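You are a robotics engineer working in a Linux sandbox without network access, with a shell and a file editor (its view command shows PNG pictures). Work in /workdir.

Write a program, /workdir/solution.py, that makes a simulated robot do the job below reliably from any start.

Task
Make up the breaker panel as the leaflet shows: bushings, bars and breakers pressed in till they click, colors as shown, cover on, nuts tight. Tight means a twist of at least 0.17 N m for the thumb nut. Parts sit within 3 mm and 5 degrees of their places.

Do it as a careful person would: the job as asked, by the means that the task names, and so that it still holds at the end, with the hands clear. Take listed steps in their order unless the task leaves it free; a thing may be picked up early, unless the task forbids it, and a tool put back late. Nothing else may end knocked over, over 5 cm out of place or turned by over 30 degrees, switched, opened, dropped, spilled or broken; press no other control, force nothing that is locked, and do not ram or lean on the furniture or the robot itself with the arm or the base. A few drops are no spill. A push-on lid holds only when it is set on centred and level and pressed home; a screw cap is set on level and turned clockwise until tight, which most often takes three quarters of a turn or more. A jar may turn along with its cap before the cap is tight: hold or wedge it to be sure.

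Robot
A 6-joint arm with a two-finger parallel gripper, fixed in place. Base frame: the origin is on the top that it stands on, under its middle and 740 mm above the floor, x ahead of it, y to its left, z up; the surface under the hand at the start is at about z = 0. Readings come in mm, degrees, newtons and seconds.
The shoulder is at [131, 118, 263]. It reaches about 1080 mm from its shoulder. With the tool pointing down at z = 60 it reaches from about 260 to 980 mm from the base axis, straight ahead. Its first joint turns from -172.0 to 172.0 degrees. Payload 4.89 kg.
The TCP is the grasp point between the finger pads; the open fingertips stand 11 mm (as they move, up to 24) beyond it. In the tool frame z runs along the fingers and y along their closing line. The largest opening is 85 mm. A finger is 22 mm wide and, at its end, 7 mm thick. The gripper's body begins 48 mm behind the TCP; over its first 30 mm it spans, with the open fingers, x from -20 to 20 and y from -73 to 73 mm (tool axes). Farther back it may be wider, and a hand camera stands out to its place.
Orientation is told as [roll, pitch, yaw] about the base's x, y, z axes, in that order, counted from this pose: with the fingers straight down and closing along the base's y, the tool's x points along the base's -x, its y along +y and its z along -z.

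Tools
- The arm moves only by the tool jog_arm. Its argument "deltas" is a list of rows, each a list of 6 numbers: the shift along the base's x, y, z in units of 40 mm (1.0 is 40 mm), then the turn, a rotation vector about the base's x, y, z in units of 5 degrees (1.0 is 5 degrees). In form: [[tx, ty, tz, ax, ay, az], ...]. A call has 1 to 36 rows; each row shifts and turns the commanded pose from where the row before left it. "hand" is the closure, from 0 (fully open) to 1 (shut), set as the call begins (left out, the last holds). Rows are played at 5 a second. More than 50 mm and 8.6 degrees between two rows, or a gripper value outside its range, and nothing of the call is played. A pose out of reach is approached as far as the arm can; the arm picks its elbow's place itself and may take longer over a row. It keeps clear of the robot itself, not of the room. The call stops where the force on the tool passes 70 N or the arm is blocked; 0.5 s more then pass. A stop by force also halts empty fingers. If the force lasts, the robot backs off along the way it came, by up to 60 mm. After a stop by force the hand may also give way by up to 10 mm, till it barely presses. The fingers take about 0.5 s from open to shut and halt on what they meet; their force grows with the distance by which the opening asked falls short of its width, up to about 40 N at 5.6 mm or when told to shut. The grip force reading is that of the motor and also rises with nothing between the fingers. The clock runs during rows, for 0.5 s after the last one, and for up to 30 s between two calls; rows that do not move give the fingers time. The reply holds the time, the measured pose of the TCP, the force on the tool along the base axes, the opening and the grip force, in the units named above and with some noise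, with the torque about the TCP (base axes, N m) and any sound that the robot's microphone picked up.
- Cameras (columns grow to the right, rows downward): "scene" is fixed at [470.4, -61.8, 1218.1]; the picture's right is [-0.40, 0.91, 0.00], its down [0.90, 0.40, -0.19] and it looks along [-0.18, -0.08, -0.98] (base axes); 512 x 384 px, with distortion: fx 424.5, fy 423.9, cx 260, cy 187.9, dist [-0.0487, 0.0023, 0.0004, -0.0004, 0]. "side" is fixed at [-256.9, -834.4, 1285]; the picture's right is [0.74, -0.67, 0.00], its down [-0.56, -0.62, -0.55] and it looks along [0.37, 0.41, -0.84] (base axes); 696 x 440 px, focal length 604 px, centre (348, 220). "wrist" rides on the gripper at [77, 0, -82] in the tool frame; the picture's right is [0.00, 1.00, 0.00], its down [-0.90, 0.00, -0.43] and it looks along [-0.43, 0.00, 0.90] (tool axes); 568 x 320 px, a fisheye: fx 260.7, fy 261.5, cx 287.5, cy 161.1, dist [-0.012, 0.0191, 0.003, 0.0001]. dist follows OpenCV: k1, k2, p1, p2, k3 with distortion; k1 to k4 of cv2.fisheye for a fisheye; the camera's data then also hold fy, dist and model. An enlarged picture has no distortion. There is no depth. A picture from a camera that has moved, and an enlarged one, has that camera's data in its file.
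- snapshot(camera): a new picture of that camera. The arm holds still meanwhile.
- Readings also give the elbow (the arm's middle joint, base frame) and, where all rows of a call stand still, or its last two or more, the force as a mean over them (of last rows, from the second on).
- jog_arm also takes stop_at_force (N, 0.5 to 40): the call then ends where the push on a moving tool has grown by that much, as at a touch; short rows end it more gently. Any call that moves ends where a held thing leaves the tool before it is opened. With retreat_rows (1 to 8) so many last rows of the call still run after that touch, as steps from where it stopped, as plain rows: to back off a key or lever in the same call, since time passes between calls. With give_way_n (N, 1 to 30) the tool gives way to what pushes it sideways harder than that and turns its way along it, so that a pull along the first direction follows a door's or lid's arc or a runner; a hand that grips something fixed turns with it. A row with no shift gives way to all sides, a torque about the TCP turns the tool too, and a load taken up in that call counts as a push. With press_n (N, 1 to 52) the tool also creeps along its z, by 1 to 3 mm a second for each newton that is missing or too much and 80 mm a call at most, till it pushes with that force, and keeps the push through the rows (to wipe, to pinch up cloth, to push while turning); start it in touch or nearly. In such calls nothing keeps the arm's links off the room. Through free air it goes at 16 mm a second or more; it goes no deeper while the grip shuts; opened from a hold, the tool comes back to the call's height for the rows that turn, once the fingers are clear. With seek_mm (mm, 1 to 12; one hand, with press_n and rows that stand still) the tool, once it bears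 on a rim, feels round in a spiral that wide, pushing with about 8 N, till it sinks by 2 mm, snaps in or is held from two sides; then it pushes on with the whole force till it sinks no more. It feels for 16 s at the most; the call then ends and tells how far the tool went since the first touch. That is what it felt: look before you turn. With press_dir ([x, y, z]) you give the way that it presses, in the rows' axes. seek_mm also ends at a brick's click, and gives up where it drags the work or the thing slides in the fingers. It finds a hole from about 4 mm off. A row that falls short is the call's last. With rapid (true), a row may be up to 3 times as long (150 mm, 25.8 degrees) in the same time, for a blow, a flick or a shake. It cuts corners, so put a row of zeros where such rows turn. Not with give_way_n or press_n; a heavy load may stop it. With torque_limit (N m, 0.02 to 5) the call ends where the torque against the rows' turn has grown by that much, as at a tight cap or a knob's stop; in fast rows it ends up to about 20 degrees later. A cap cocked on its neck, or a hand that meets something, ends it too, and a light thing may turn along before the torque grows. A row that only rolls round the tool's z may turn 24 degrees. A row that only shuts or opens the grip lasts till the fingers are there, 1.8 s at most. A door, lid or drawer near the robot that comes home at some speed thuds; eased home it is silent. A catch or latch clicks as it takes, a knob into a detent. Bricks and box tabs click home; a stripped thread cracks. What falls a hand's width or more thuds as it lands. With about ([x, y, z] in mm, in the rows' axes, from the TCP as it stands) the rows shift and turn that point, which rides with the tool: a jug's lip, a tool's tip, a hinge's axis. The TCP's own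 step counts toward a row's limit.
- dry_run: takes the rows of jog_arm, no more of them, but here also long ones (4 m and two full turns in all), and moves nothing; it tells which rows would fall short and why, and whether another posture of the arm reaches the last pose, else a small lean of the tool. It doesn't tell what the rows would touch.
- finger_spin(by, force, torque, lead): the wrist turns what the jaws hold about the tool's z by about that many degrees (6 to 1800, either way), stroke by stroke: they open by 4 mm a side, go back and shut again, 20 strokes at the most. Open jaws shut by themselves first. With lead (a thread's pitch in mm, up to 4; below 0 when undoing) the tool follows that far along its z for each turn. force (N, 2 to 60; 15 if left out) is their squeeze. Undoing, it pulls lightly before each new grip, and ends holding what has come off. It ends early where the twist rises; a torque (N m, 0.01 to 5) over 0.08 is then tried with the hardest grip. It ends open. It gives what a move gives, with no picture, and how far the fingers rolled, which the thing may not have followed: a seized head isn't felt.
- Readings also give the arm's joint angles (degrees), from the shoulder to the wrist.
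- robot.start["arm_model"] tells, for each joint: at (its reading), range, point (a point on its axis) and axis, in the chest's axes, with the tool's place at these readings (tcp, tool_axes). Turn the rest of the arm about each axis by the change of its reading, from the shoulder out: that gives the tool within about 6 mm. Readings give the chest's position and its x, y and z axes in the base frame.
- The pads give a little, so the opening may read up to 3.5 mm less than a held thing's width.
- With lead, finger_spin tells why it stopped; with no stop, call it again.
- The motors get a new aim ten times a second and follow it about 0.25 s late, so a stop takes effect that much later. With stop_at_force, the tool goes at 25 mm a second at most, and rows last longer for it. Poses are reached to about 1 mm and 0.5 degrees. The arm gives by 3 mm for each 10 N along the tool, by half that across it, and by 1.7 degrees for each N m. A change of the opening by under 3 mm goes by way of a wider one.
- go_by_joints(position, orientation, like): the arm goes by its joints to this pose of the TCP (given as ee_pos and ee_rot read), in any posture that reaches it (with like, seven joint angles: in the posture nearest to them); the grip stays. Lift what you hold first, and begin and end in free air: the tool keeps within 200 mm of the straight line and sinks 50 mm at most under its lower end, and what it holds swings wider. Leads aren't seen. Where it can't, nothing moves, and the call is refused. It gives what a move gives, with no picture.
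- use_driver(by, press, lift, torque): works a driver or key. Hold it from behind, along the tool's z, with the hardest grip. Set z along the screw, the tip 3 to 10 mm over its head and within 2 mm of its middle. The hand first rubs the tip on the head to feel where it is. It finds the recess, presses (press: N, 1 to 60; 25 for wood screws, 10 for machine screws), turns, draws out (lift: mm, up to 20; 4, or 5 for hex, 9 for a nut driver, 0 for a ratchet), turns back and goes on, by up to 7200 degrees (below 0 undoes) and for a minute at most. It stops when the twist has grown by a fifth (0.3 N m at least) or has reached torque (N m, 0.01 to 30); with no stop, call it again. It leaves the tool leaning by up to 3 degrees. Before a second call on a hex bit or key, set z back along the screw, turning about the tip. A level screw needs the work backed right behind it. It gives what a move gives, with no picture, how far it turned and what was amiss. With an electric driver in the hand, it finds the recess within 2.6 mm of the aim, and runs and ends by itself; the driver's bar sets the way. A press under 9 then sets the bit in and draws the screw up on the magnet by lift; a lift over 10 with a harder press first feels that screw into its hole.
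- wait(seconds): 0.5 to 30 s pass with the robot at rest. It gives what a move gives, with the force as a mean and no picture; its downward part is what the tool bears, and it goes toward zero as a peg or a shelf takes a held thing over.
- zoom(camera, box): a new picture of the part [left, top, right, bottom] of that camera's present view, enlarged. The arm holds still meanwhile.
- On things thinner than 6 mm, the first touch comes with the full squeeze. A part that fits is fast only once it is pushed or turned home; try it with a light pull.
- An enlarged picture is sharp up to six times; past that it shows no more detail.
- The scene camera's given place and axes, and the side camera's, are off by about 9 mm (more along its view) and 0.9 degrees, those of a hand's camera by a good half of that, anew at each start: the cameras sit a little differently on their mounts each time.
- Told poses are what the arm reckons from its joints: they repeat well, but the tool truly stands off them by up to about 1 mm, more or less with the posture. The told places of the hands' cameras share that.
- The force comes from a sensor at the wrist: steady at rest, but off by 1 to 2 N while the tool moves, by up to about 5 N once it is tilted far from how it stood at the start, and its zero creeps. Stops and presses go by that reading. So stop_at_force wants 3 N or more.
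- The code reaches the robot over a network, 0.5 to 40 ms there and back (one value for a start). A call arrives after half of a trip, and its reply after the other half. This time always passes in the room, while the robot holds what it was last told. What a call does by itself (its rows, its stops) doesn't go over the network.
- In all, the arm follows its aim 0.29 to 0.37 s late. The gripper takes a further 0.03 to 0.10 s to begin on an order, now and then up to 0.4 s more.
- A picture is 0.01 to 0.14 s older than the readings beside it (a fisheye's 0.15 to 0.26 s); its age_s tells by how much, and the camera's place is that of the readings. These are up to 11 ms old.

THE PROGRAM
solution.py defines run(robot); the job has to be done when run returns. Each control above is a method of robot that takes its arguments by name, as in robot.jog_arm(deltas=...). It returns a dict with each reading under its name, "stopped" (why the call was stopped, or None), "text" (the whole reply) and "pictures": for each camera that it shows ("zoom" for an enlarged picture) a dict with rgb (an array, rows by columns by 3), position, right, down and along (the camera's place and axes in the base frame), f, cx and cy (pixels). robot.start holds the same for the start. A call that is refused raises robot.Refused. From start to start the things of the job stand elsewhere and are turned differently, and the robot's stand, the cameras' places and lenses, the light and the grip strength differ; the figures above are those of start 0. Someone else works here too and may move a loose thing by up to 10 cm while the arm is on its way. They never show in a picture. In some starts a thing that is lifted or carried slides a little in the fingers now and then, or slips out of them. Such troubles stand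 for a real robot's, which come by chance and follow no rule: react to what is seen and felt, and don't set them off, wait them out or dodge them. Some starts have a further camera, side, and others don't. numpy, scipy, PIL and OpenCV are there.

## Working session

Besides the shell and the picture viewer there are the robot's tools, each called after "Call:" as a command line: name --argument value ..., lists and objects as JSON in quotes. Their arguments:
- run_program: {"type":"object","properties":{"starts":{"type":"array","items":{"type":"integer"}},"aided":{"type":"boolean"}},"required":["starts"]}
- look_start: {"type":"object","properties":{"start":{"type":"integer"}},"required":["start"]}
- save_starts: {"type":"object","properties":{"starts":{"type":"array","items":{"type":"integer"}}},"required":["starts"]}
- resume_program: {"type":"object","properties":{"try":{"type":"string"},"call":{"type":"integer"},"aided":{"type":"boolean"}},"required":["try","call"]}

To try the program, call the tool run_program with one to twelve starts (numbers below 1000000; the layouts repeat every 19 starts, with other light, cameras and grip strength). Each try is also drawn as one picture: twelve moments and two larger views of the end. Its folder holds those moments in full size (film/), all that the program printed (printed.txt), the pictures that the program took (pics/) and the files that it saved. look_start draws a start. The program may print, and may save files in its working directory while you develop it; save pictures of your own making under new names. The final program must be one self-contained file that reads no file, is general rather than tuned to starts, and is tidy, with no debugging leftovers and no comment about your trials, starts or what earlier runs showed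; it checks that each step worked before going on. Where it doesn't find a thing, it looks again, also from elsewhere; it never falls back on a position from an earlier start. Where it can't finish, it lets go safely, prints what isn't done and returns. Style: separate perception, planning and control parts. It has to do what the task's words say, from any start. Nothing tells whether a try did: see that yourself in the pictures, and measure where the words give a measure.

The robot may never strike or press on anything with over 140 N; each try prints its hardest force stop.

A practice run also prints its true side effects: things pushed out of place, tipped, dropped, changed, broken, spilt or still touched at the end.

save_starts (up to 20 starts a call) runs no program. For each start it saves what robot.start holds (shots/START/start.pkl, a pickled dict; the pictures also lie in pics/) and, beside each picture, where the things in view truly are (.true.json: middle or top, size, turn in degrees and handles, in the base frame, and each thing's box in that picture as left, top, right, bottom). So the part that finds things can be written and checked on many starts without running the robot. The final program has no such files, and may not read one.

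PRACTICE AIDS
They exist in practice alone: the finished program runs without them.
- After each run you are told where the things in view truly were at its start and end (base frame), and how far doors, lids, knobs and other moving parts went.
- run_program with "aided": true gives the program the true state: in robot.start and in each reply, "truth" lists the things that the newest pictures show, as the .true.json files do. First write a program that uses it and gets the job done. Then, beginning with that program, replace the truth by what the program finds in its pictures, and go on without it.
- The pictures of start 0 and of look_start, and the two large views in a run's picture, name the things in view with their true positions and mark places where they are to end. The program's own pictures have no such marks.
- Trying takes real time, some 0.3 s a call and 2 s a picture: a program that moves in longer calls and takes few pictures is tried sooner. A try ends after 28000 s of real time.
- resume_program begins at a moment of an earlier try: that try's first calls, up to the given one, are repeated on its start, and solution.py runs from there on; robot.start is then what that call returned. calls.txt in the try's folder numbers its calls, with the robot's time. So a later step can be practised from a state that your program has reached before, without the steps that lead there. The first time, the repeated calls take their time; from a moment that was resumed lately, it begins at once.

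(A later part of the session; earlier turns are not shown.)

View /workdir/v/a.png

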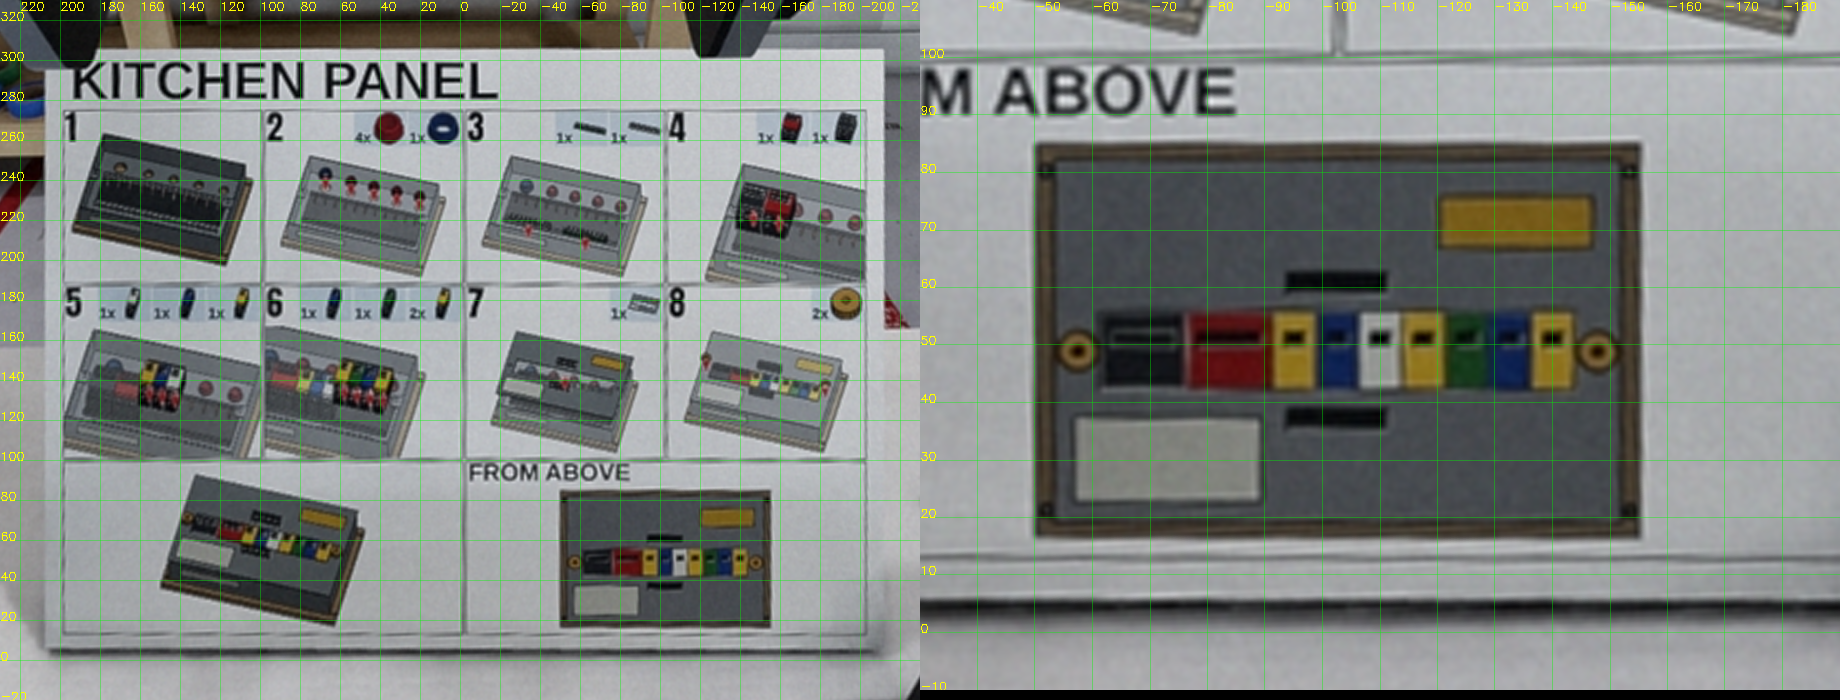

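```bash
cd /workdir; ls; cat src/a_geometry.py; cat lib0.py; cat kin.py
```

```text
ba.py
ba2.py
cal0.npy
cal0f.npy
kin.py
lf.py
lib0.py
meas.py
mech.py
mont.py
off.py
pics
runs
shots
solution.py
src
start0
t.py
v
"""Assemble the kitchen breaker panel from its leaflet.

The parts of this file: geometry, models, perception, planning, control, the job.
Lengths are in mm, angles in degrees, forces in N; poses are 4 x 4 matrices in the base frame.
"""
import itertools
from dataclasses import dataclass, field

import cv2
import numpy as np
from scipy.optimize import least_squares
from scipy.spatial.transform import Rotation, Slerp


# ======================================================================================
# Geometry
# ======================================================================================

TOOL_DOWN = np.diag([-1.0, 1.0, -1.0, 1.0])
UP = np.array([0.0, 0.0, 1.0])


def shift(x=0.0, y=0.0, z=0.0):
    pose = np.eye(4)
    pose[:3, 3] = x, y, z
    return pose


def turn(axes, degrees):
    pose = np.eye(4)
    pose[:3, :3] = Rotation.from_euler(axes, degrees, degrees=True).as_matrix()
    return pose


def nudge(six):
    """Pose from a shift and a rotation vector."""
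    pose = shift(*six[:3])
    pose[:3, :3] = Rotation.from_rotvec(six[3:], degrees=True).as_matrix()
    return pose


def inverse(pose):
    return np.linalg.inv(pose)


def apply(pose, points):
    return np.asarray(points, float) @ pose[:3, :3].T + pose[:3, 3]


def raised(pose, dz):
    return shift(z=dz) @ pose


def heading(pose):
    return float(np.degrees(np.arctan2(pose[1, 0], pose[0, 0])))


def tilt(pose):
    return float(np.degrees(np.arccos(np.clip(pose[2, 2], -1, 1))))


def wrap(degrees):
    return (degrees + 180.0) % 360.0 - 180.0


def difference(start, goal):
    """Shift and rotation vector, along the base axes, that lead from one pose to another."""
    spin = Rotation.from_matrix(goal[:3, :3] @ start[:3, :3].T).as_rotvec(degrees=True)
    return np.r_[goal[:3, 3] - start[:3, 3], spin]


def apart(first, second):
    """Distance and angle between two poses."""
    step = difference(first, second)
    return float(np.linalg.norm(step[:3])), float(np.linalg.norm(step[3:]))


def unit(vectors):
    return vectors / np.maximum(np.linalg.norm(vectors, axis=-1, keepdims=True), 1e-9)


def lattice(xs, ys, zs):
    return np.array(list(itertools.product(np.atleast_1d(xs), np.atleast_1d(ys), np.atleast_1d(zs))), float)


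class Shape:
    """A rigid thing: solid boxes and drums, the edges that a camera sees, and patches of known look."""

    def __init__(self, spacing=3.0):
        self.spacing = spacing
        self.boxes, self.drums, self.patches = [], [], []
        self.points, self.tangents = np.zeros((0, 3)), np.zeros((0, 3))

    def line(self, start, end):
        start, end = np.array(start, float), np.array(end, float)
        count = max(2, int(np.linalg.norm(end - start) / self.spacing + 0.37))
        share = (np.arange(count)[:, None] + 1.0) / (count + 1)
        self.points = np.vstack([self.points, start + share * (end - start)])
        self.tangents = np.vstack([self.tangents, np.tile(unit(end - start), (count, 1))])
        return self

    def frame(self, xs, ys, z):
        for x in xs:
            self.line((x, ys[0], z), (x, ys[1], z))
        for y in ys:
            self.line((xs[0], y, z), (xs[1], y, z))
        return self

    def ring(self, radius, z, centre=(0.0, 0.0)):
        angles = np.linspace(0, 2 * np.pi, max(12, int(8 * radius / self.spacing + 0.37)), endpoint=False)
        cos, sin, zero = np.cos(angles), np.sin(angles), np.zeros_like(angles)
        self.points = np.vstack([self.points, np.c_[centre[0] + radius * cos, centre[1] + radius * sin, zero + z]])
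        self.tangents = np.vstack([self.tangents, np.c_[-sin, cos, zero]])
        return self

    def box(self, xs, ys, zs):
        self.boxes.append(np.array([xs, ys, zs], float).T)
        for x, y in itertools.product(xs, ys):
            self.line((x, y, zs[0]), (x, y, zs[1]))
        return self.frame(xs, ys, zs[0]).frame(xs, ys, zs[1])

    def drum(self, radius, zs):
        self.drums.append((radius, *zs))
        return self.ring(radius, zs[0]).ring(radius, zs[1])

    def patch(self, look, points):
        self.patches.append((look, np.asarray(points, float)))
        return self

    def hides(self, points, eye, slack=0.3):
        """Which points have this shape between themselves and the eye (all in the shape's frame)."""
        rays = eye - points
        rays = np.where(np.abs(rays) < 1e-9, 1e-9, rays)
        hidden = np.zeros(len(points), bool)
        for low, high in self.boxes:
            first, second = (low + slack - points) / rays, (high - slack - points) / rays
            enter, leave = np.minimum(first, second).max(1), np.maximum(first, second).min(1)
            hidden |= np.maximum(enter, 0) < np.minimum(leave, 1)
        for radius, bottom, top in self.drums:
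            first, second = (bottom + slack - points[:, 2]) / rays[:, 2], (top - slack - points[:, 2]) / rays[:, 2]
            enter, leave = np.maximum(np.minimum(first, second), 0), np.minimum(np.maximum(first, second), 1)
            nearest = -(points[:, :2] * rays[:, :2]).sum(1) / (rays[:, :2] ** 2).sum(1)
            nearest = np.minimum(np.maximum(nearest, enter), leave)
            miss = np.linalg.norm(points[:, :2] + nearest[:, None] * rays[:, :2], axis=1)
            hidden |= (enter < leave) & (miss < radius - slack)
        return hidden

    def outline(self, eye):
        """Edge points and their directions that are in view from the eye, with the drums' flanks."""
        flanks = Shape(self.spacing / 2)
        for radius, bottom, top in self.drums:
            if np.hypot(*eye[:2]) > 2 * radius:
                spread = np.arccos(radius / np.hypot(*eye[:2]))
                for angle in np.arctan2(eye[1], eye[0]) + np.array([spread, -spread]):
                    x, y = radius * np.cos(angle), radius * np.sin(angle)
                    flanks.line((x, y, bottom), (x, y, top))
        points, tangents = np.vstack([self.points, flanks.points]), np.vstack([self.tangents, flanks.tangents])
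        seen = ~self.hides(points, eye) & (np.abs((unit(eye - points) * tangents).sum(1)) < 0.95)
        return points[seen], tangents[seen]

    def corners(self):
        """Points that span the shape."""
        spans = [lattice(*box.T) for box in self.boxes]
        spans += [Shape().ring(r, bottom).ring(r, top).points for r, bottom, top in self.drums]
        return np.vstack(spans)
import numpy as np, pickle, cv2
from scipy.spatial.transform import Rotation as Rot
R0=np.diag([-1.,1,-1])
def rpy(r): return Rot.from_euler('xyz',r,degrees=True)
CAM=np.array([77,0,-82.]); CAMR=np.array([[0,1,0],[-0.9035,0,-0.4286],[-0.4286,0,0.9035]])
class A:
    def __init__(s,robot):
        s.r=robot; s.last=robot.start; s.n=0; s.w=robot.start['pictures']['wrist']
    def go(s,p,rot=(0,0,0),hand=None,step=45,**kw):
        p0=np.array(s.last['ee_pos']); d=np.array(p,float)-p0
        R=rot if isinstance(rot,Rot) else rpy(rot)
        rv=(R*rpy(s.last['ee_rot']).inv()).as_rotvec(degrees=True)
        n=int(max(1,np.ceil(np.linalg.norm(d)/step),np.ceil(np.linalg.norm(rv)/8)))
        rows=[list(d/n/40)+list(rv/n/5)]*n+[[0]*6]*2
        if hand is not None: kw['hand']=hand
        s.last=s.r.jog_arm(deltas=rows,**kw)
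        if s.last['stopped'] or np.linalg.norm(np.array(s.last['ee_pos'])-p)>3: print('go',np.round(p,1),'->',s.last['text'].replace('\n',' | ')[:200])
        return s.last
    def keep(s,name,r):
        d=dict(r); d['last']={k:v for k,v in s.last.items() if k!='pictures'}
        pickle.dump(d,open(name+'.pkl','wb'))
    def snap(s,name,cam='wrist'):
        r=s.r.snapshot(camera=cam); s.keep(name,r); return r
    def zoom(s,name,box,cam='wrist'):
        r=s.r.zoom(camera=cam,box=[int(b) for b in box]); s.keep(name,r); return r
    def aim(s,target,dist,yaw,pitch,off=10):
        """camera looks at target from dist; target off deg above the picture's centre"""
        R=Rot.from_euler('z',yaw,degrees=True)*Rot.from_euler('y',pitch,degrees=True)
        M=R.as_matrix()@R0
        d=CAMR[2]*np.cos(np.radians(off))-CAMR[1]*np.sin(np.radians(off))
        p=np.array(target,float)-M@d*dist-M@CAM
        s.go(p,R)
    def zat(s,name,target,half):
        M=rpy(s.last['ee_rot']).as_matrix()@R0
        q=CAMR@(M.T@(np.array(target,float)-s.last['ee_pos'])-CAM)
        th=np.arctan2(np.hypot(q[0],q[1]),q[2]); u=q[:2]/max(1e-9,np.hypot(q[0],q[1]))*th*s.w['f']+[s.w['cx'],s.w['cy']]
        h=np.arctan(half/np.linalg.norm(q))*s.w['f']
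        return s.zoom(name,[max(0,u[0]-h),max(0,u[1]-h),min(568,u[0]+h),min(320,u[1]+h)])
DOWN = np.diag([-1.0, 1.0, -1.0])
def rot(axis, degrees):
    return Rot.from_euler(axis, degrees, degrees=True).as_matrix()
def tool_turn(yaw, lean=0.0, roll=0.0):
    return rot('z', yaw) @ rot('y', lean) @ rot('x', roll) @ DOWN
def wrap(a): return (a + 180.0) % 360.0 - 180.0
BASE=np.array([60,0,263.])
def ik(p,R,flipped):
    w=p-242*R[:,2]-BASE
    r=np.hypot(w[0],w[1])
    if r<130: return None
    q1=np.degrees(np.arctan2(w[1],w[0])-np.arcsin(134/r))
    Z=rot('z',q1); wl=Z.T@w; Rl=Z.T@R; z=Rl[:,2]
    q5=np.degrees(np.arccos(z[1]))*(-1 if flipped else 1)
    s=-1 if flipped else 1
    phi=np.degrees(np.arctan2(s*z[0],s*z[2]))-90
    u=np.array([np.sin(np.radians(phi)),0,np.cos(np.radians(phi))])
    k=wl-100*u; d=np.hypot(k[0],k[2])
    c=(d*d-425**2-392**2)/(2*425*392)
    if abs(c)>1: return None
    q3=np.degrees(np.arccos(c))
    q2=np.degrees(np.arctan2(k[0],k[2])-np.arctan2(392*np.sin(np.radians(q3)),425+392*c))
    q4=(q2+q3+90-phi+76)%360-76
    q6=np.degrees(np.arctan2(u@Rl[:,1],-u@Rl[:,0]))
    return np.array([q1,q2,0,q3,q4,q5,q6])
```

```bash
cd /workdir; cat off.py; cat mont.py; cat ba.py; cat meas.py; cat mech.py; cat solution.py; ls runs; ls shots/0; ls shots/0/pics
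```

```text
import pickle, numpy as np, cv2, glob
from mont import mont
def L(run,name):
    f=glob.glob(f'/workdir/runs/{run}*/{name}.pkl')[0]
    d=pickle.load(open(f,'rb')); p=list(d['pictures'].values())[0]; p['last']=d.get('last'); return p
from scipy.spatial.transform import Rotation as Rot
from scipy.optimize import least_squares
class V:
    def __init__(s,p,cal=np.zeros(6)):
        s.p=p; s.rgb=p['rgb']; s.f,s.cx,s.cy=p['f'],p['cx'],p['cy']
        R=np.array([p['right'],p['down'],p['along']]); u,_,vt=np.linalg.svd(R); s.R0=u@vt; s.t0=np.array(p['position'],float); s.set(cal)
    def set(s,cal):
        s.R=Rot.from_rotvec(np.radians(cal[3:6])).as_matrix()@s.R0; s.t=s.t0+s.R0.T@cal[:3]; return s
    def proj(s,P):
        q=(np.asarray(P,float)-s.t)@s.R.T
        return q[...,:2]/q[...,2:]*s.f+[s.cx-.5,s.cy-.5]
    def ray(s,uv):
        uv=np.asarray(uv,float); d=np.concatenate([(uv-[s.cx-.5,s.cy-.5])/s.f,np.ones(uv.shape[:-1]+(1,))],-1)@s.R
        return d/np.linalg.norm(d,axis=-1,keepdims=True)
    def onz(s,uv,z):
        d=s.ray(uv); return s.t+d*((z-s.t[2])/d[...,2:])
    def ortho(s,c,half,z,res=4,yaw=0):
        """picture as seen from the robot: up=+x, left=+y"""
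        n0,n1=int(2*half[0]*res),int(2*half[1]*res)
        a=half[0]-(np.arange(n0)+.5)/res; b=half[1]-(np.arange(n1)+.5)/res
        A,B=np.meshgrid(a,b,indexing='ij'); cs,sn=np.cos(np.radians(yaw)),np.sin(np.radians(yaw))
        P=np.stack([c[0]+cs*A-sn*B,c[1]+sn*A+cs*B,np.full(A.shape,z*1.)],-1)
        uv=s.proj(P).astype('f4'); return cv2.remap(s.rgb,uv[...,0],uv[...,1],cv2.INTER_CUBIC)
def tri(views,uvs):
    A=np.zeros((3,3));b=np.zeros(3)
    for v,u in zip(views,uvs):
        d=v.ray(u);M=np.eye(3)-np.outer(d,d);A+=M;b+=M@v.t
    P=np.linalg.solve(A,b); return P,[float(np.linalg.norm(v.proj(P)-u).round(1)) for v,u in zip(views,uvs)]
def grid(o,c,half,res,step=10):
    o=o.copy()
    for x in np.arange(np.ceil((c[0]-half[0])/step)*step,c[0]+half[0],step):
        i=int(round((c[0]+half[0]-x)*res-.5)); o[i:i+1]=o[i:i+1]*.6+np.array([0,100,0]); cv2.putText(o,f'{x:.0f}',(0,i),0,.4,(255,255,0),1)
    for y in np.arange(np.ceil((c[1]-half[1])/step)*step,c[1]+half[1],step):
        j=int(round((c[1]+half[1]-y)*res-.5)); o[:,j:j+1]=o[:,j:j+1]*.6+np.array([0,100,0]); cv2.putText(o,f'{y:.0f}',(j,10),0,.4,(255,255,0),1)
    return o
def sweep(vs,c,half,zs,res=3):
    out=[]
    for z in zs:
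        G=[]
        for v in vs:
            g=cv2.cvtColor(v.ortho(c,half,z,res),cv2.COLOR_RGB2GRAY).astype('f4'); g=np.log(g+10); g=cv2.GaussianBlur(g,(0,0),1)-cv2.GaussianBlur(g,(0,0),3); G.append(g.ravel()/np.linalg.norm(g))
        G=np.array(G); out.append((np.linalg.norm(G.sum(0))**2-len(G))/(len(G)*(len(G)-1)))
    out=np.array(out); return float(zs[out.argmax()]),round(float(out.max()),2)
import sys
from PIL import Image
def mont(out,files,cols=2,rot=0,scale=1):
    ims=[Image.open(f).convert('RGB') if isinstance(f,str) else Image.fromarray(f) for f in files]
    if rot: ims=[i.rotate(rot,expand=True) for i in ims]
    if scale!=1: ims=[i.resize((int(i.width*scale),int(i.height*scale)),Image.LANCZOS) for i in ims]
    w=max(i.width for i in ims);h=max(i.height for i in ims)
    W=Image.new('RGB',(w*cols,h*((len(ims)+cols-1)//cols)))
    for n,i in enumerate(ims): W.paste(i,((n%cols)*w,(n//cols)*h))
    W.save(out)
if __name__=='__main__':
    mont(sys.argv[1],sys.argv[5:],int(sys.argv[2]),int(sys.argv[3]),float(sys.argv[4]))
from off import *
names=[f'p{i}' for i in range(11)]+['q0','q1','q2','seat0']
vs=[V(L('004',n)) for n in names]
sift=cv2.SIFT_create(contrastThreshold=0.02)
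def blobs(v):
    g=v.rgb.min(2).astype('f4'); k=int(v.f/25)|1
    op=cv2.morphologyEx(g,cv2.MORPH_OPEN,np.ones((k,k)))
    th=g-op; m=((th>70)&(op<100)).astype('u1')
    m2=cv2.dilate(m,np.ones((int(v.f/110)|1,)*2))
    n,lab,st,c=cv2.connectedComponentsWithStats(m2)
    out=[]
    for i in range(1,n):
        ys,xs=np.nonzero(lab==i); w=np.clip(th[ys,xs]-20,0,None)
        if len(ys)>30 and xs.min()>1 and ys.min()>1 and xs.max()<566 and ys.max()<566: out.append([(xs*w).sum()/w.sum(),(ys*w).sum()/w.sum()])
    return np.array(out)
for v,n in zip(vs,names):
    b=blobs(v); P=v.onz(b,25); s=(abs(P[:,0]-280)<25)&(abs(P[:,1]+180)<145)
    v.b=b[s][np.argsort(-P[s,1])]
from scipy.ndimage import map_coordinates as mc
H0=np.array([[369,y,20] for y in (-74,-139,-197,-255,-313)],float)
def holes(v):
    g=cv2.GaussianBlur(v.rgb[...,2].astype('f4'),(0,0),0.7); out=[]
    for k,h in enumerate(H0):
        r0=13.5 if k==0 else 10.5
        o=v.ortho(h,(30,30),20,2)[...,2].astype('f4')
        yy,xx=np.mgrid[-36:37,-36:37]/2; rr=np.hypot(xx,yy); T=(rr>r0).astype('f4')
        m=cv2.matchTemplate(o,T,cv2.TM_CCOEFF_NORMED); i,j=np.unravel_index(m.argmax(),m.shape)
        if m.max()<0.7: continue
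        c=h[:2]+[30-(i+36.5)/2,30-(j+36.5)/2]
        an=np.linspace(0,2*np.pi,48,endpoint=False); U=np.c_[np.cos(an),np.sin(an)]; t=np.arange(-3,3,.05)+r0
        P=c+U[:,None]*t[None,:,None]; uv=v.proj(np.concatenate([P,np.full(P.shape[:2]+(1,),20)],-1))
        if uv.min()<2 or uv.max()>565: continue
        pr=np.gradient(mc(g,[uv[...,1],uv[...,0]],order=3),axis=1); E=c+U*t[pr.argmax(1)][:,None]
        f=least_squares(lambda x:np.linalg.norm(E-x[:2],axis=1)-x[2],[*c,r0],loss='cauchy',f_scale=.2)
        if np.median(abs(f.fun))<.2: out.append(v.proj([*f.x[:2],20])); RR.append((k,round(f.x[2],2)))
    return np.array(out).reshape(-1,2)
RR=[]
obs=[]
D=vs[0].onz(vs[0].b,25); assert len(D)==11
for v in vs: v.h=holes(v)
H=vs[0].onz(vs[0].h,20); print(H,[np.mean([r for k,r in RR if k==j]) for j in range(5)])
H=np.array([[H[0,0],y,20] for y in (-74,-139,-197,-255,-313)]) if len(H)!=5 else H[np.argsort(-H[:,1])]
X=np.vstack([D,H])
for i,v in enumerate(vs):
    for uv,z in [(u,25) for u in v.b]+[(u,20) for u in v.h]:
        d=np.linalg.norm(X-v.onz(uv,z),axis=1)
        if d.min()<12: obs.append((i,d.argmin(),uv))
def res(x):
    for v in vs: v.set(x[:6])
    P=x[6:].reshape(-1,3)
    return np.concatenate([vs[i].proj(P[j])-uv for i,j,uv in obs])
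r=least_squares(res,np.r_[np.zeros(6),X.ravel()],loss='soft_l1',f_scale=0.5)
e=res(r.x).reshape(-1,2); print('cal',r.x[:6].round(2),'rms',np.sqrt((e**2).mean()),len(obs)); print(r.x[6:].reshape(-1,3).round(2))
for i,n in enumerate(names):
    s=[k for k,o in enumerate(obs) if o[0]==i]; print(n,len(s),e[s].mean(0).round(2),e[s].std(0).round(2),round(vs[i].f))
np.save('cal0.npy',r.x[:6])
exec(open('src/a_geometry.py').read())
from off import V,L,mont
cal=np.load('cal0.npy')
def edges(v,P,T,reach):
    uv=v.proj(P); t=unit(v.proj(P+T*.1)-uv); n=np.c_[-t[:,1],t[:,0]]
    if not hasattr(v,'sm'): v.sm=cv2.GaussianBlur(np.log(v.rgb.astype('f4')+25),(0,0),1.0)
    r=reach*v.f/np.linalg.norm(P.mean(0)-v.t); s=np.arange(-r-1,r+1.01,.5)
    q=(uv[:,None,None]+n[:,None,None]*s[None,:,None,None]+t[:,None,None]*np.array([-2,0,2])[None,None,:,None]).astype('f4').reshape(len(uv),-1,2)
    pr=cv2.remap(v.sm,q[...,0],q[...,1],cv2.INTER_LINEAR).reshape(len(uv),len(s),3,3).mean(2)
    g=np.linalg.norm(pr[:,2:]-pr[:,:-2],axis=-1); s=s[1:-1]
    pk=(g[:,1:-1]>=g[:,2:])&(g[:,1:-1]>g[:,:-2]); m=np.sqrt(g[:,1:-1])*pk*np.exp(-(s[1:-1]/r)**2); k=m.argmax(1)+1; i=np.arange(len(k))
    d=s[k]+.25*(g[i,k-1]-g[i,k+1])/np.minimum(g[i,k-1]-2*g[i,k]+g[i,k+1],-1e-6)
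    w=np.clip(g[i,k]/.08,0,1)*(m.max(1)>0)*(uv>3).all(1)*(uv<564).all(1)
    return uv+n*np.clip(d,-r,r)[:,None],n,w
def measure(name,make,p0,views,pose,free=(0,1,5),prior=.05):
    keys=list(p0); x=np.r_[[p0[k] for k in keys],np.zeros(len(free)*1+2*len(views))]; nk=len(keys); x0=x.copy()
    def build(x):
        six=np.zeros(6); six[list(free)]=x[nk:nk+len(free)]; return make(**dict(zip(keys,x))),pose@nudge(six)
    def pts(x,j,sel=None):
        sh,T=build(x); v=views[j]; T=shift(*x[nk+len(free)+2*j:][:2],0)@T
        return apply(T,sh.points),sh.tangents@T[:3,:3].T,sh,T
    for reach in (3,2,1.5,1,.8,.8):
        J=[];R=[]
        for j,v in enumerate(views):
            P,Tn,sh,T=pts(x,j); eye=apply(inverse(T),v.t); s=~sh.hides(sh.points,eye)&(abs((unit(v.t-P)*Tn).sum(1))<.95)
            e,n,w=edges(v,P[s],Tn[s],reach); sc=np.linalg.norm(P.mean(0)-v.t)/v.f
            r=((v.proj(P[s])-e)*n).sum(1)*sc; w=w/np.sqrt(1+(r/(reach*.3))**2); Jj=[]
            for k in range(len(x)):
                y=x.copy(); y[k]+=1e-4; Jj.append(((v.proj(pts(y,j)[0][s])-v.proj(P[s]))*n).sum(1)*sc/1e-4*w)
            J.append(np.array(Jj).T);R.append(r*w)
        pw=np.r_[np.full(nk+len(free),prior),np.full(2*len(views),2.)]
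        J=np.vstack(J+[np.diag(pw)]);R=np.concatenate(R+[pw*(x-x0)]); x=x-np.linalg.lstsq(J,R,rcond=None)[0]
    print(name,{k:round(float(a),2) for k,a in zip(keys,x)},build(x)[1][:3,3].round(2),round(heading(build(x)[1]),2),x[nk+len(free):].round(1))
    out=[]
    for j,v in enumerate(views):
        P,Tn,sh,T=pts(x,j); s=~sh.hides(sh.points,apply(inverse(T),v.t)); im=v.rgb.copy()
        for u in v.proj(P[s]): cv2.circle(im,(int(u[0]*16),int(u[1]*16)),14,(0,255,0),-1,cv2.LINE_AA,4)
        out.append(im)
    return out
def VS(s,run='004'): return [V(L(run,n),cal) for n in s.split()]
if __name__=='__main__':
    def brk(L,W,z0,H,c,cw,H2,t0,t1,tw,H3,sx,sz,sr): return Shape(2).box((-L,L),(-W,W),(z0,H)).box((-c,c),(-cw,cw),(H,H2)).box((t0,t1),(-tw,tw),(H2,H3)).ring(sr,sz,(sx,0))
    o=measure('brk',brk,dict(L=38,W=12.4,z0=0,H=50,c=22,cw=12.3,H2=64,t0=3,t1=11,tw=6,H3=74,sx=-31,sz=53,sr=2.8),VS('b0 b1 b2 b3'),shift(292,-691.3)@turn('z',-8))[:2]
    def bar(L,W,z0,H,l,w,H2): return Shape(2).box((-W,W),(-L,L),(z0,H)).box((-w,w),(-l,l),(H,H2))
    o+=measure('bar',bar,dict(L=55,W=8,z0=0,H=10,l=51,w=4.5,H2=19),VS('g0 g1'),shift(116,-582.6)@turn('z',-36))
    def bu(rs,z0,zf0,zf1,rf,rt,zt,rb): return Shape(1.5).drum(rs,(z0,zf0)).drum(rf,(zf0,zf1)).drum(rt,(zf1,zt-.7)).ring(rb,zt)
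    o+=measure('blue',bu,dict(rs=13,z0=0,zf0=7,zf1=10,rf=17,rt=15,zt=22,rb=10.5),VS('u0 u1 u2')+VS('side1','006'),shift(527,198),(0,1))[-1:]
    o+=measure('red',bu,dict(rs=10,z0=0,zf0=7,zf1=10,rf=14,rt=12,zt=22,rb=7.5),VS('u0 u1')+VS('side0','006'),shift(456,118),(0,1))[-1:]
    def nut(r,z0,z1,rb): return Shape(1.5).drum(r,(z0,z1-.4)).ring(rb,z1)
    v=VS('u1')[0]; c=v.onz([567-(899-553)*568/553,567-(1378-1106)*568/553],15)
    o+=measure('nut',nut,dict(r=11,z0=4,z1=16,rb=3),VS('u0 u1 u2')+VS('side0','006'),shift(c[0],c[1]),(0,1))[::3]
    def cov(x0,x1,y,z,sx,sy,hy,hr,h0,h1,hl,hz,a0,a1,a2,a3,b0,b1,b2,b3): return Shape(5).frame((x0,x1),(-y,y),z).frame((-sx,sx),(-sy,sy),z).ring(hr,z,(0,hy)).ring(hr,z,(0,-hy)).box((h0,h1),(-hl,hl),(z,hz)).box((-h1,-h0),(-hl,hl),(z,hz)).frame((a0,a1),(a2,a3),z).frame((b0,b1),(b2,b3),z)
    o+=measure('cover',cov,dict(x0=-100,x1=113,y=167,z=2,sx=23,sy=140,hy=153,hr=3.3,h0=33,h1=45,hl=30,hz=22,a0=61,a1=91,a2=-148,a3=-58,b0=-89,b1=-39,b2=46,b3=156),VS('c0 c1 c2'),shift(235.5,208)@turn('z',4))[:2]
    def pan(x0,x1,y,zr,w,r0,r1,rl,zl,ly0,ly1,lx,zu,sx,sy,sw,sl,zs,hx): 
        s=Shape(5).frame((x0,x1),(-y,y),zr).frame((x0+w,x1-w),(-y+w,y-w),zr).frame((r0,r1),(-rl,rl),zl).frame((-r1,-r0),(-rl,rl),zl).frame((-lx,lx),(ly0,ly1),zu).frame((-lx,lx),(-ly1,-ly0),zu)
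        for hy,r in ((115,13.75),(50,10.75),(-8,10.75),(-66,10.75),(-124,10.75)): s.ring(r,20,(hx,hy))
        for c in (-sy,sy):
            for e in (-1,1):
                s.line((sx-sw,c+e*sl,zs),(sx+sw,c+e*sl,zs))
                for k in (-1,1): s.line((sx+k*sw,c+e*sl,zs),(sx+k*sw,c+e*(sl-17),zs))
        return s
    o+=measure('panel',pan,dict(x0=-97,x1=113,y=165,zr=82,w=2,r0=38.5,r1=42.5,rl=143,zl=34,ly0=145,ly1=162,lx=12,zu=82,sx=-68,sy=72,sw=11.4,sl=58.4,zs=30,hx=74),VS('p0 p1 p2 p3 p5 p6 p7 p8 p9 q0 q1 q2 seat0'),shift(293.6,-191))[::12]
    mont('v/a.png',o,4)
def P(a): return np.array(a.last['ee_pos'])
def show(tag,r):
    print(tag,' | '.join(l for l in r['text'].split('\n') if not l.startswith(('joint','elbow','chest','ee_rot'))))
def fine(a,p,R,n=4):
    for i in range(n):
        d=np.array(p)-a.last['ee_pos']; rv=(R*rpy(a.last['ee_rot']).inv()).as_rotvec(degrees=True)
        if abs(d[:2]).max()<.25: break
        a.last=a.r.jog_arm(deltas=[list(d/40*.6)+list(rv/5*.6),[0]*6])
    print('fine',i,(np.array(p)-a.last['ee_pos']).round(1))
def jog(a,tag,**kw):
    a.last=a.r.jog_arm(**kw); show(tag,a.last)
def flip(a,yaw,fl):
    q=ik(np.array([330,-190,220.]),tool_turn(yaw),fl)
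    a.last=a.r.go_by_joints(position=[330,-190,220],orientation=[0,0,yaw],like=list(q))
Z=[[0]*6]
import numpy as np, pickle, cv2
from scipy.spatial.transform import Rotation as Rot
R0=np.diag([-1.,1,-1])
def rpy(r): return Rot.from_euler('xyz',r,degrees=True)
CAM=np.array([77,0,-82.]); CAMR=np.array([[0,1,0],[-0.9035,0,-0.4286],[-0.4286,0,0.9035]])
class A:
    def __init__(s,robot):
        s.r=robot; s.last=robot.start; s.n=0; s.w=robot.start['pictures']['wrist']
    def go(s,p,rot=(0,0,0),hand=None,step=45,**kw):
        p0=np.array(s.last['ee_pos']); d=np.array(p,float)-p0
        R=rot if isinstance(rot,Rot) else rpy(rot)
        rv=(R*rpy(s.last['ee_rot']).inv()).as_rotvec(degrees=True)
        n=int(max(1,np.ceil(np.linalg.norm(d)/step),np.ceil(np.linalg.norm(rv)/8)))
        rows=[list(d/n/40)+list(rv/n/5)]*n+[[0]*6]*2
        if hand is not None: kw['hand']=hand
        s.last=s.r.jog_arm(deltas=rows,**kw)
        if s.last['stopped'] or np.linalg.norm(np.array(s.last['ee_pos'])-p)>3: print('go',np.round(p,1),'->',s.last['text'].replace('\n',' | ')[:200])
        return s.last
    def keep(s,name,r):
        d=dict(r); d['last']={k:v for k,v in s.last.items() if k!='pictures'}
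        pickle.dump(d,open(name+'.pkl','wb'))
    def snap(s,name,cam='wrist'):
        r=s.r.snapshot(camera=cam); s.keep(name,r); return r
    def zoom(s,name,box,cam='wrist'):
        r=s.r.zoom(camera=cam,box=[int(b) for b in box]); s.keep(name,r); return r
    def aim(s,target,dist,yaw,pitch,off=10):
        """camera looks at target from dist; target off deg above the picture's centre"""
        R=Rot.from_euler('z',yaw,degrees=True)*Rot.from_euler('y',pitch,degrees=True)
        M=R.as_matrix()@R0
        d=CAMR[2]*np.cos(np.radians(off))-CAMR[1]*np.sin(np.radians(off))
        p=np.array(target,float)-M@d*dist-M@CAM
        s.go(p,R)
    def zat(s,name,target,half):
        M=rpy(s.last['ee_rot']).as_matrix()@R0
        q=CAMR@(M.T@(np.array(target,float)-s.last['ee_pos'])-CAM)
        th=np.arctan2(np.hypot(q[0],q[1]),q[2]); u=q[:2]/max(1e-9,np.hypot(q[0],q[1]))*th*s.w['f']+[s.w['cx'],s.w['cy']]
        h=np.arctan(half/np.linalg.norm(q))*s.w['f']
        return s.zoom(name,[max(0,u[0]-h),max(0,u[1]-h),min(568,u[0]+h),min(320,u[1]+h)])
DOWN = np.diag([-1.0, 1.0, -1.0])
def rot(axis, degrees):
    return Rot.from_euler(axis, degrees, degrees=True).as_matrix()
def tool_turn(yaw, lean=0.0, roll=0.0):
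    return rot('z', yaw) @ rot('y', lean) @ rot('x', roll) @ DOWN
def wrap(a): return (a + 180.0) % 360.0 - 180.0
BASE=np.array([60,0,263.])
def ik(p,R,flipped):
    w=p-242*R[:,2]-BASE
    r=np.hypot(w[0],w[1])
    if r<130: return None
    q1=np.degrees(np.arctan2(w[1],w[0])-np.arcsin(134/r))
    Z=rot('z',q1); wl=Z.T@w; Rl=Z.T@R; z=Rl[:,2]
    q5=np.degrees(np.arccos(z[1]))*(-1 if flipped else 1)
    s=-1 if flipped else 1
    phi=np.degrees(np.arctan2(s*z[0],s*z[2]))-90
    u=np.array([np.sin(np.radians(phi)),0,np.cos(np.radians(phi))])
    k=wl-100*u; d=np.hypot(k[0],k[2])
    c=(d*d-425**2-392**2)/(2*425*392)
    if abs(c)>1: return None
    q3=np.degrees(np.arccos(c))
    q2=np.degrees(np.arctan2(k[0],k[2])-np.arctan2(392*np.sin(np.radians(q3)),425+392*c))
    q4=(q2+q3+90-phi+76)%360-76
    q6=np.degrees(np.arctan2(u@Rl[:,1],-u@Rl[:,0]))
    return np.array([q1,q2,0,q3,q4,q5,q6])
def P(a): return np.array(a.last['ee_pos'])
def show(tag,r):
    print(tag,' | '.join(l for l in r['text'].split('\n') if not l.startswith(('joint','elbow','chest','ee_rot'))))
def fine(a,p,R,n=4):
    for i in range(n):
        d=np.array(p)-a.last['ee_pos']; rv=(R*rpy(a.last['ee_rot']).inv()).as_rotvec(degrees=True)
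        if abs(d[:2]).max()<.25: break
        a.last=a.r.jog_arm(deltas=[list(d/40*.6)+list(rv/5*.6),[0]*6])
    print('fine',i,(np.array(p)-a.last['ee_pos']).round(1))
def jog(a,tag,**kw):
    a.last=a.r.jog_arm(**kw); show(tag,a.last)
def flip(a,yaw,fl):
    q=ik(np.array([330,-190,220.]),tool_turn(yaw),fl)
    a.last=a.r.go_by_joints(position=[330,-190,220],orientation=[0,0,yaw],like=list(q))
Z=[[0]*6]
def run(robot):
    a=A(robot)
    a.go([360,-190,120])
    p0=P(a); c=np.zeros(3); out=[]
    for d in [(0,0,0)]*2+[(.3,0,0)]*5+[(-.3,0,0)]*6+[(0,.3,0)]*4+[(0,-.3,0)]*5+[(0,0,-2)]*3+[(0,0,0)]*2:
        c+=d; a.last=robot.jog_arm(deltas=[list(np.array(d)/40)+[0,0,0]]); out.append(f'{c.round(1).tolist()}:{(P(a)-p0-c).round(1).tolist()}')
    print(' '.join(out))
    R=rpy((0,0,0))
    a.go([456,117.7,150],hand=0.55); a.go([456,117.7,45]); fine(a,[456,117.7,36.5],R)
    jog(a,'close',deltas=Z*3,hand=1); off=P(a)-[456,117.7,0]
    a.go([456,117.7,160]); a.zat('h0',P(a)-[0,0,25],35)
    T=np.array([367.55,-141.1,20])+off
    a.go(T+[0,0,100]); a.go(T+[0,0,10]); a.zat('h1',P(a)-[0,0,30],35); fine(a,T+[0,0,3],R)
    jog(a,'touch',deltas=[[0,0,-.025,0,0,0]]*12,stop_at_force=5)
    print('depth',T[2]-P(a)[2])
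    for f in (8,15,25,40):
        jog(a,f'press{f}',deltas=Z*5,press_n=f)
    print('depth',T[2]-P(a)[2])
    jog(a,'pull',deltas=[[0,0,.025,0,0,0]]*20,stop_at_force=8)
    jog(a,'open',deltas=Z*3,hand=.6)
    a.go(T+[0,0,120]); a.zat('h2',T-off,35)
    R=rpy((0,0,-98)); B=np.array([291.9,-691.3,0])
    a.go(B+[0,0,200],R,hand=.3); a.go(B+[0,0,85],R); fine(a,B+[0,0,76],R)
    jog(a,'close',deltas=Z*3,hand=1); off=P(a)-B; print(off)
    a.go(B+[0,0,200],R); a.zat('h3',P(a)-[0,0,35],60)
    R=rpy((0,0,-90)); T=np.array([293.55,-191.1-101.6,26])+[0,0,off[2]]
    a.go(T+[0,0,100],R); a.go(T+[0,0,25],R); a.zat('h4',P(a)-[0,0,35],60); fine(a,T+[0,0,18],R)
    jog(a,'touch',deltas=[[0,0,-.025,0,0,0]]*24,stop_at_force=5)
    print('depth',T[2]-P(a)[2])
    for f in (8,15,25,40,50):
        jog(a,f'press{f}',deltas=Z*5,press_n=f)
    print('depth',T[2]-P(a)[2])
    jog(a,'pull',deltas=[[0,0,.025,0,0,0]]*24,stop_at_force=8)
    jog(a,'open',deltas=Z*3,hand=.35)
    a.go(T+[0,0,120],R); a.zat('h5',T-off+[0,0,40],60)
002_start1
003_start0
004_start0
005_start0
006_start0
007_start0
008_start0
pics
start.pkl
000_scene.json
000_scene.png
000_scene.true.json
000_side.json
000_side.png
000_side.true.json
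000_wrist.json
000_wrist.png
000_wrist.true.json
```

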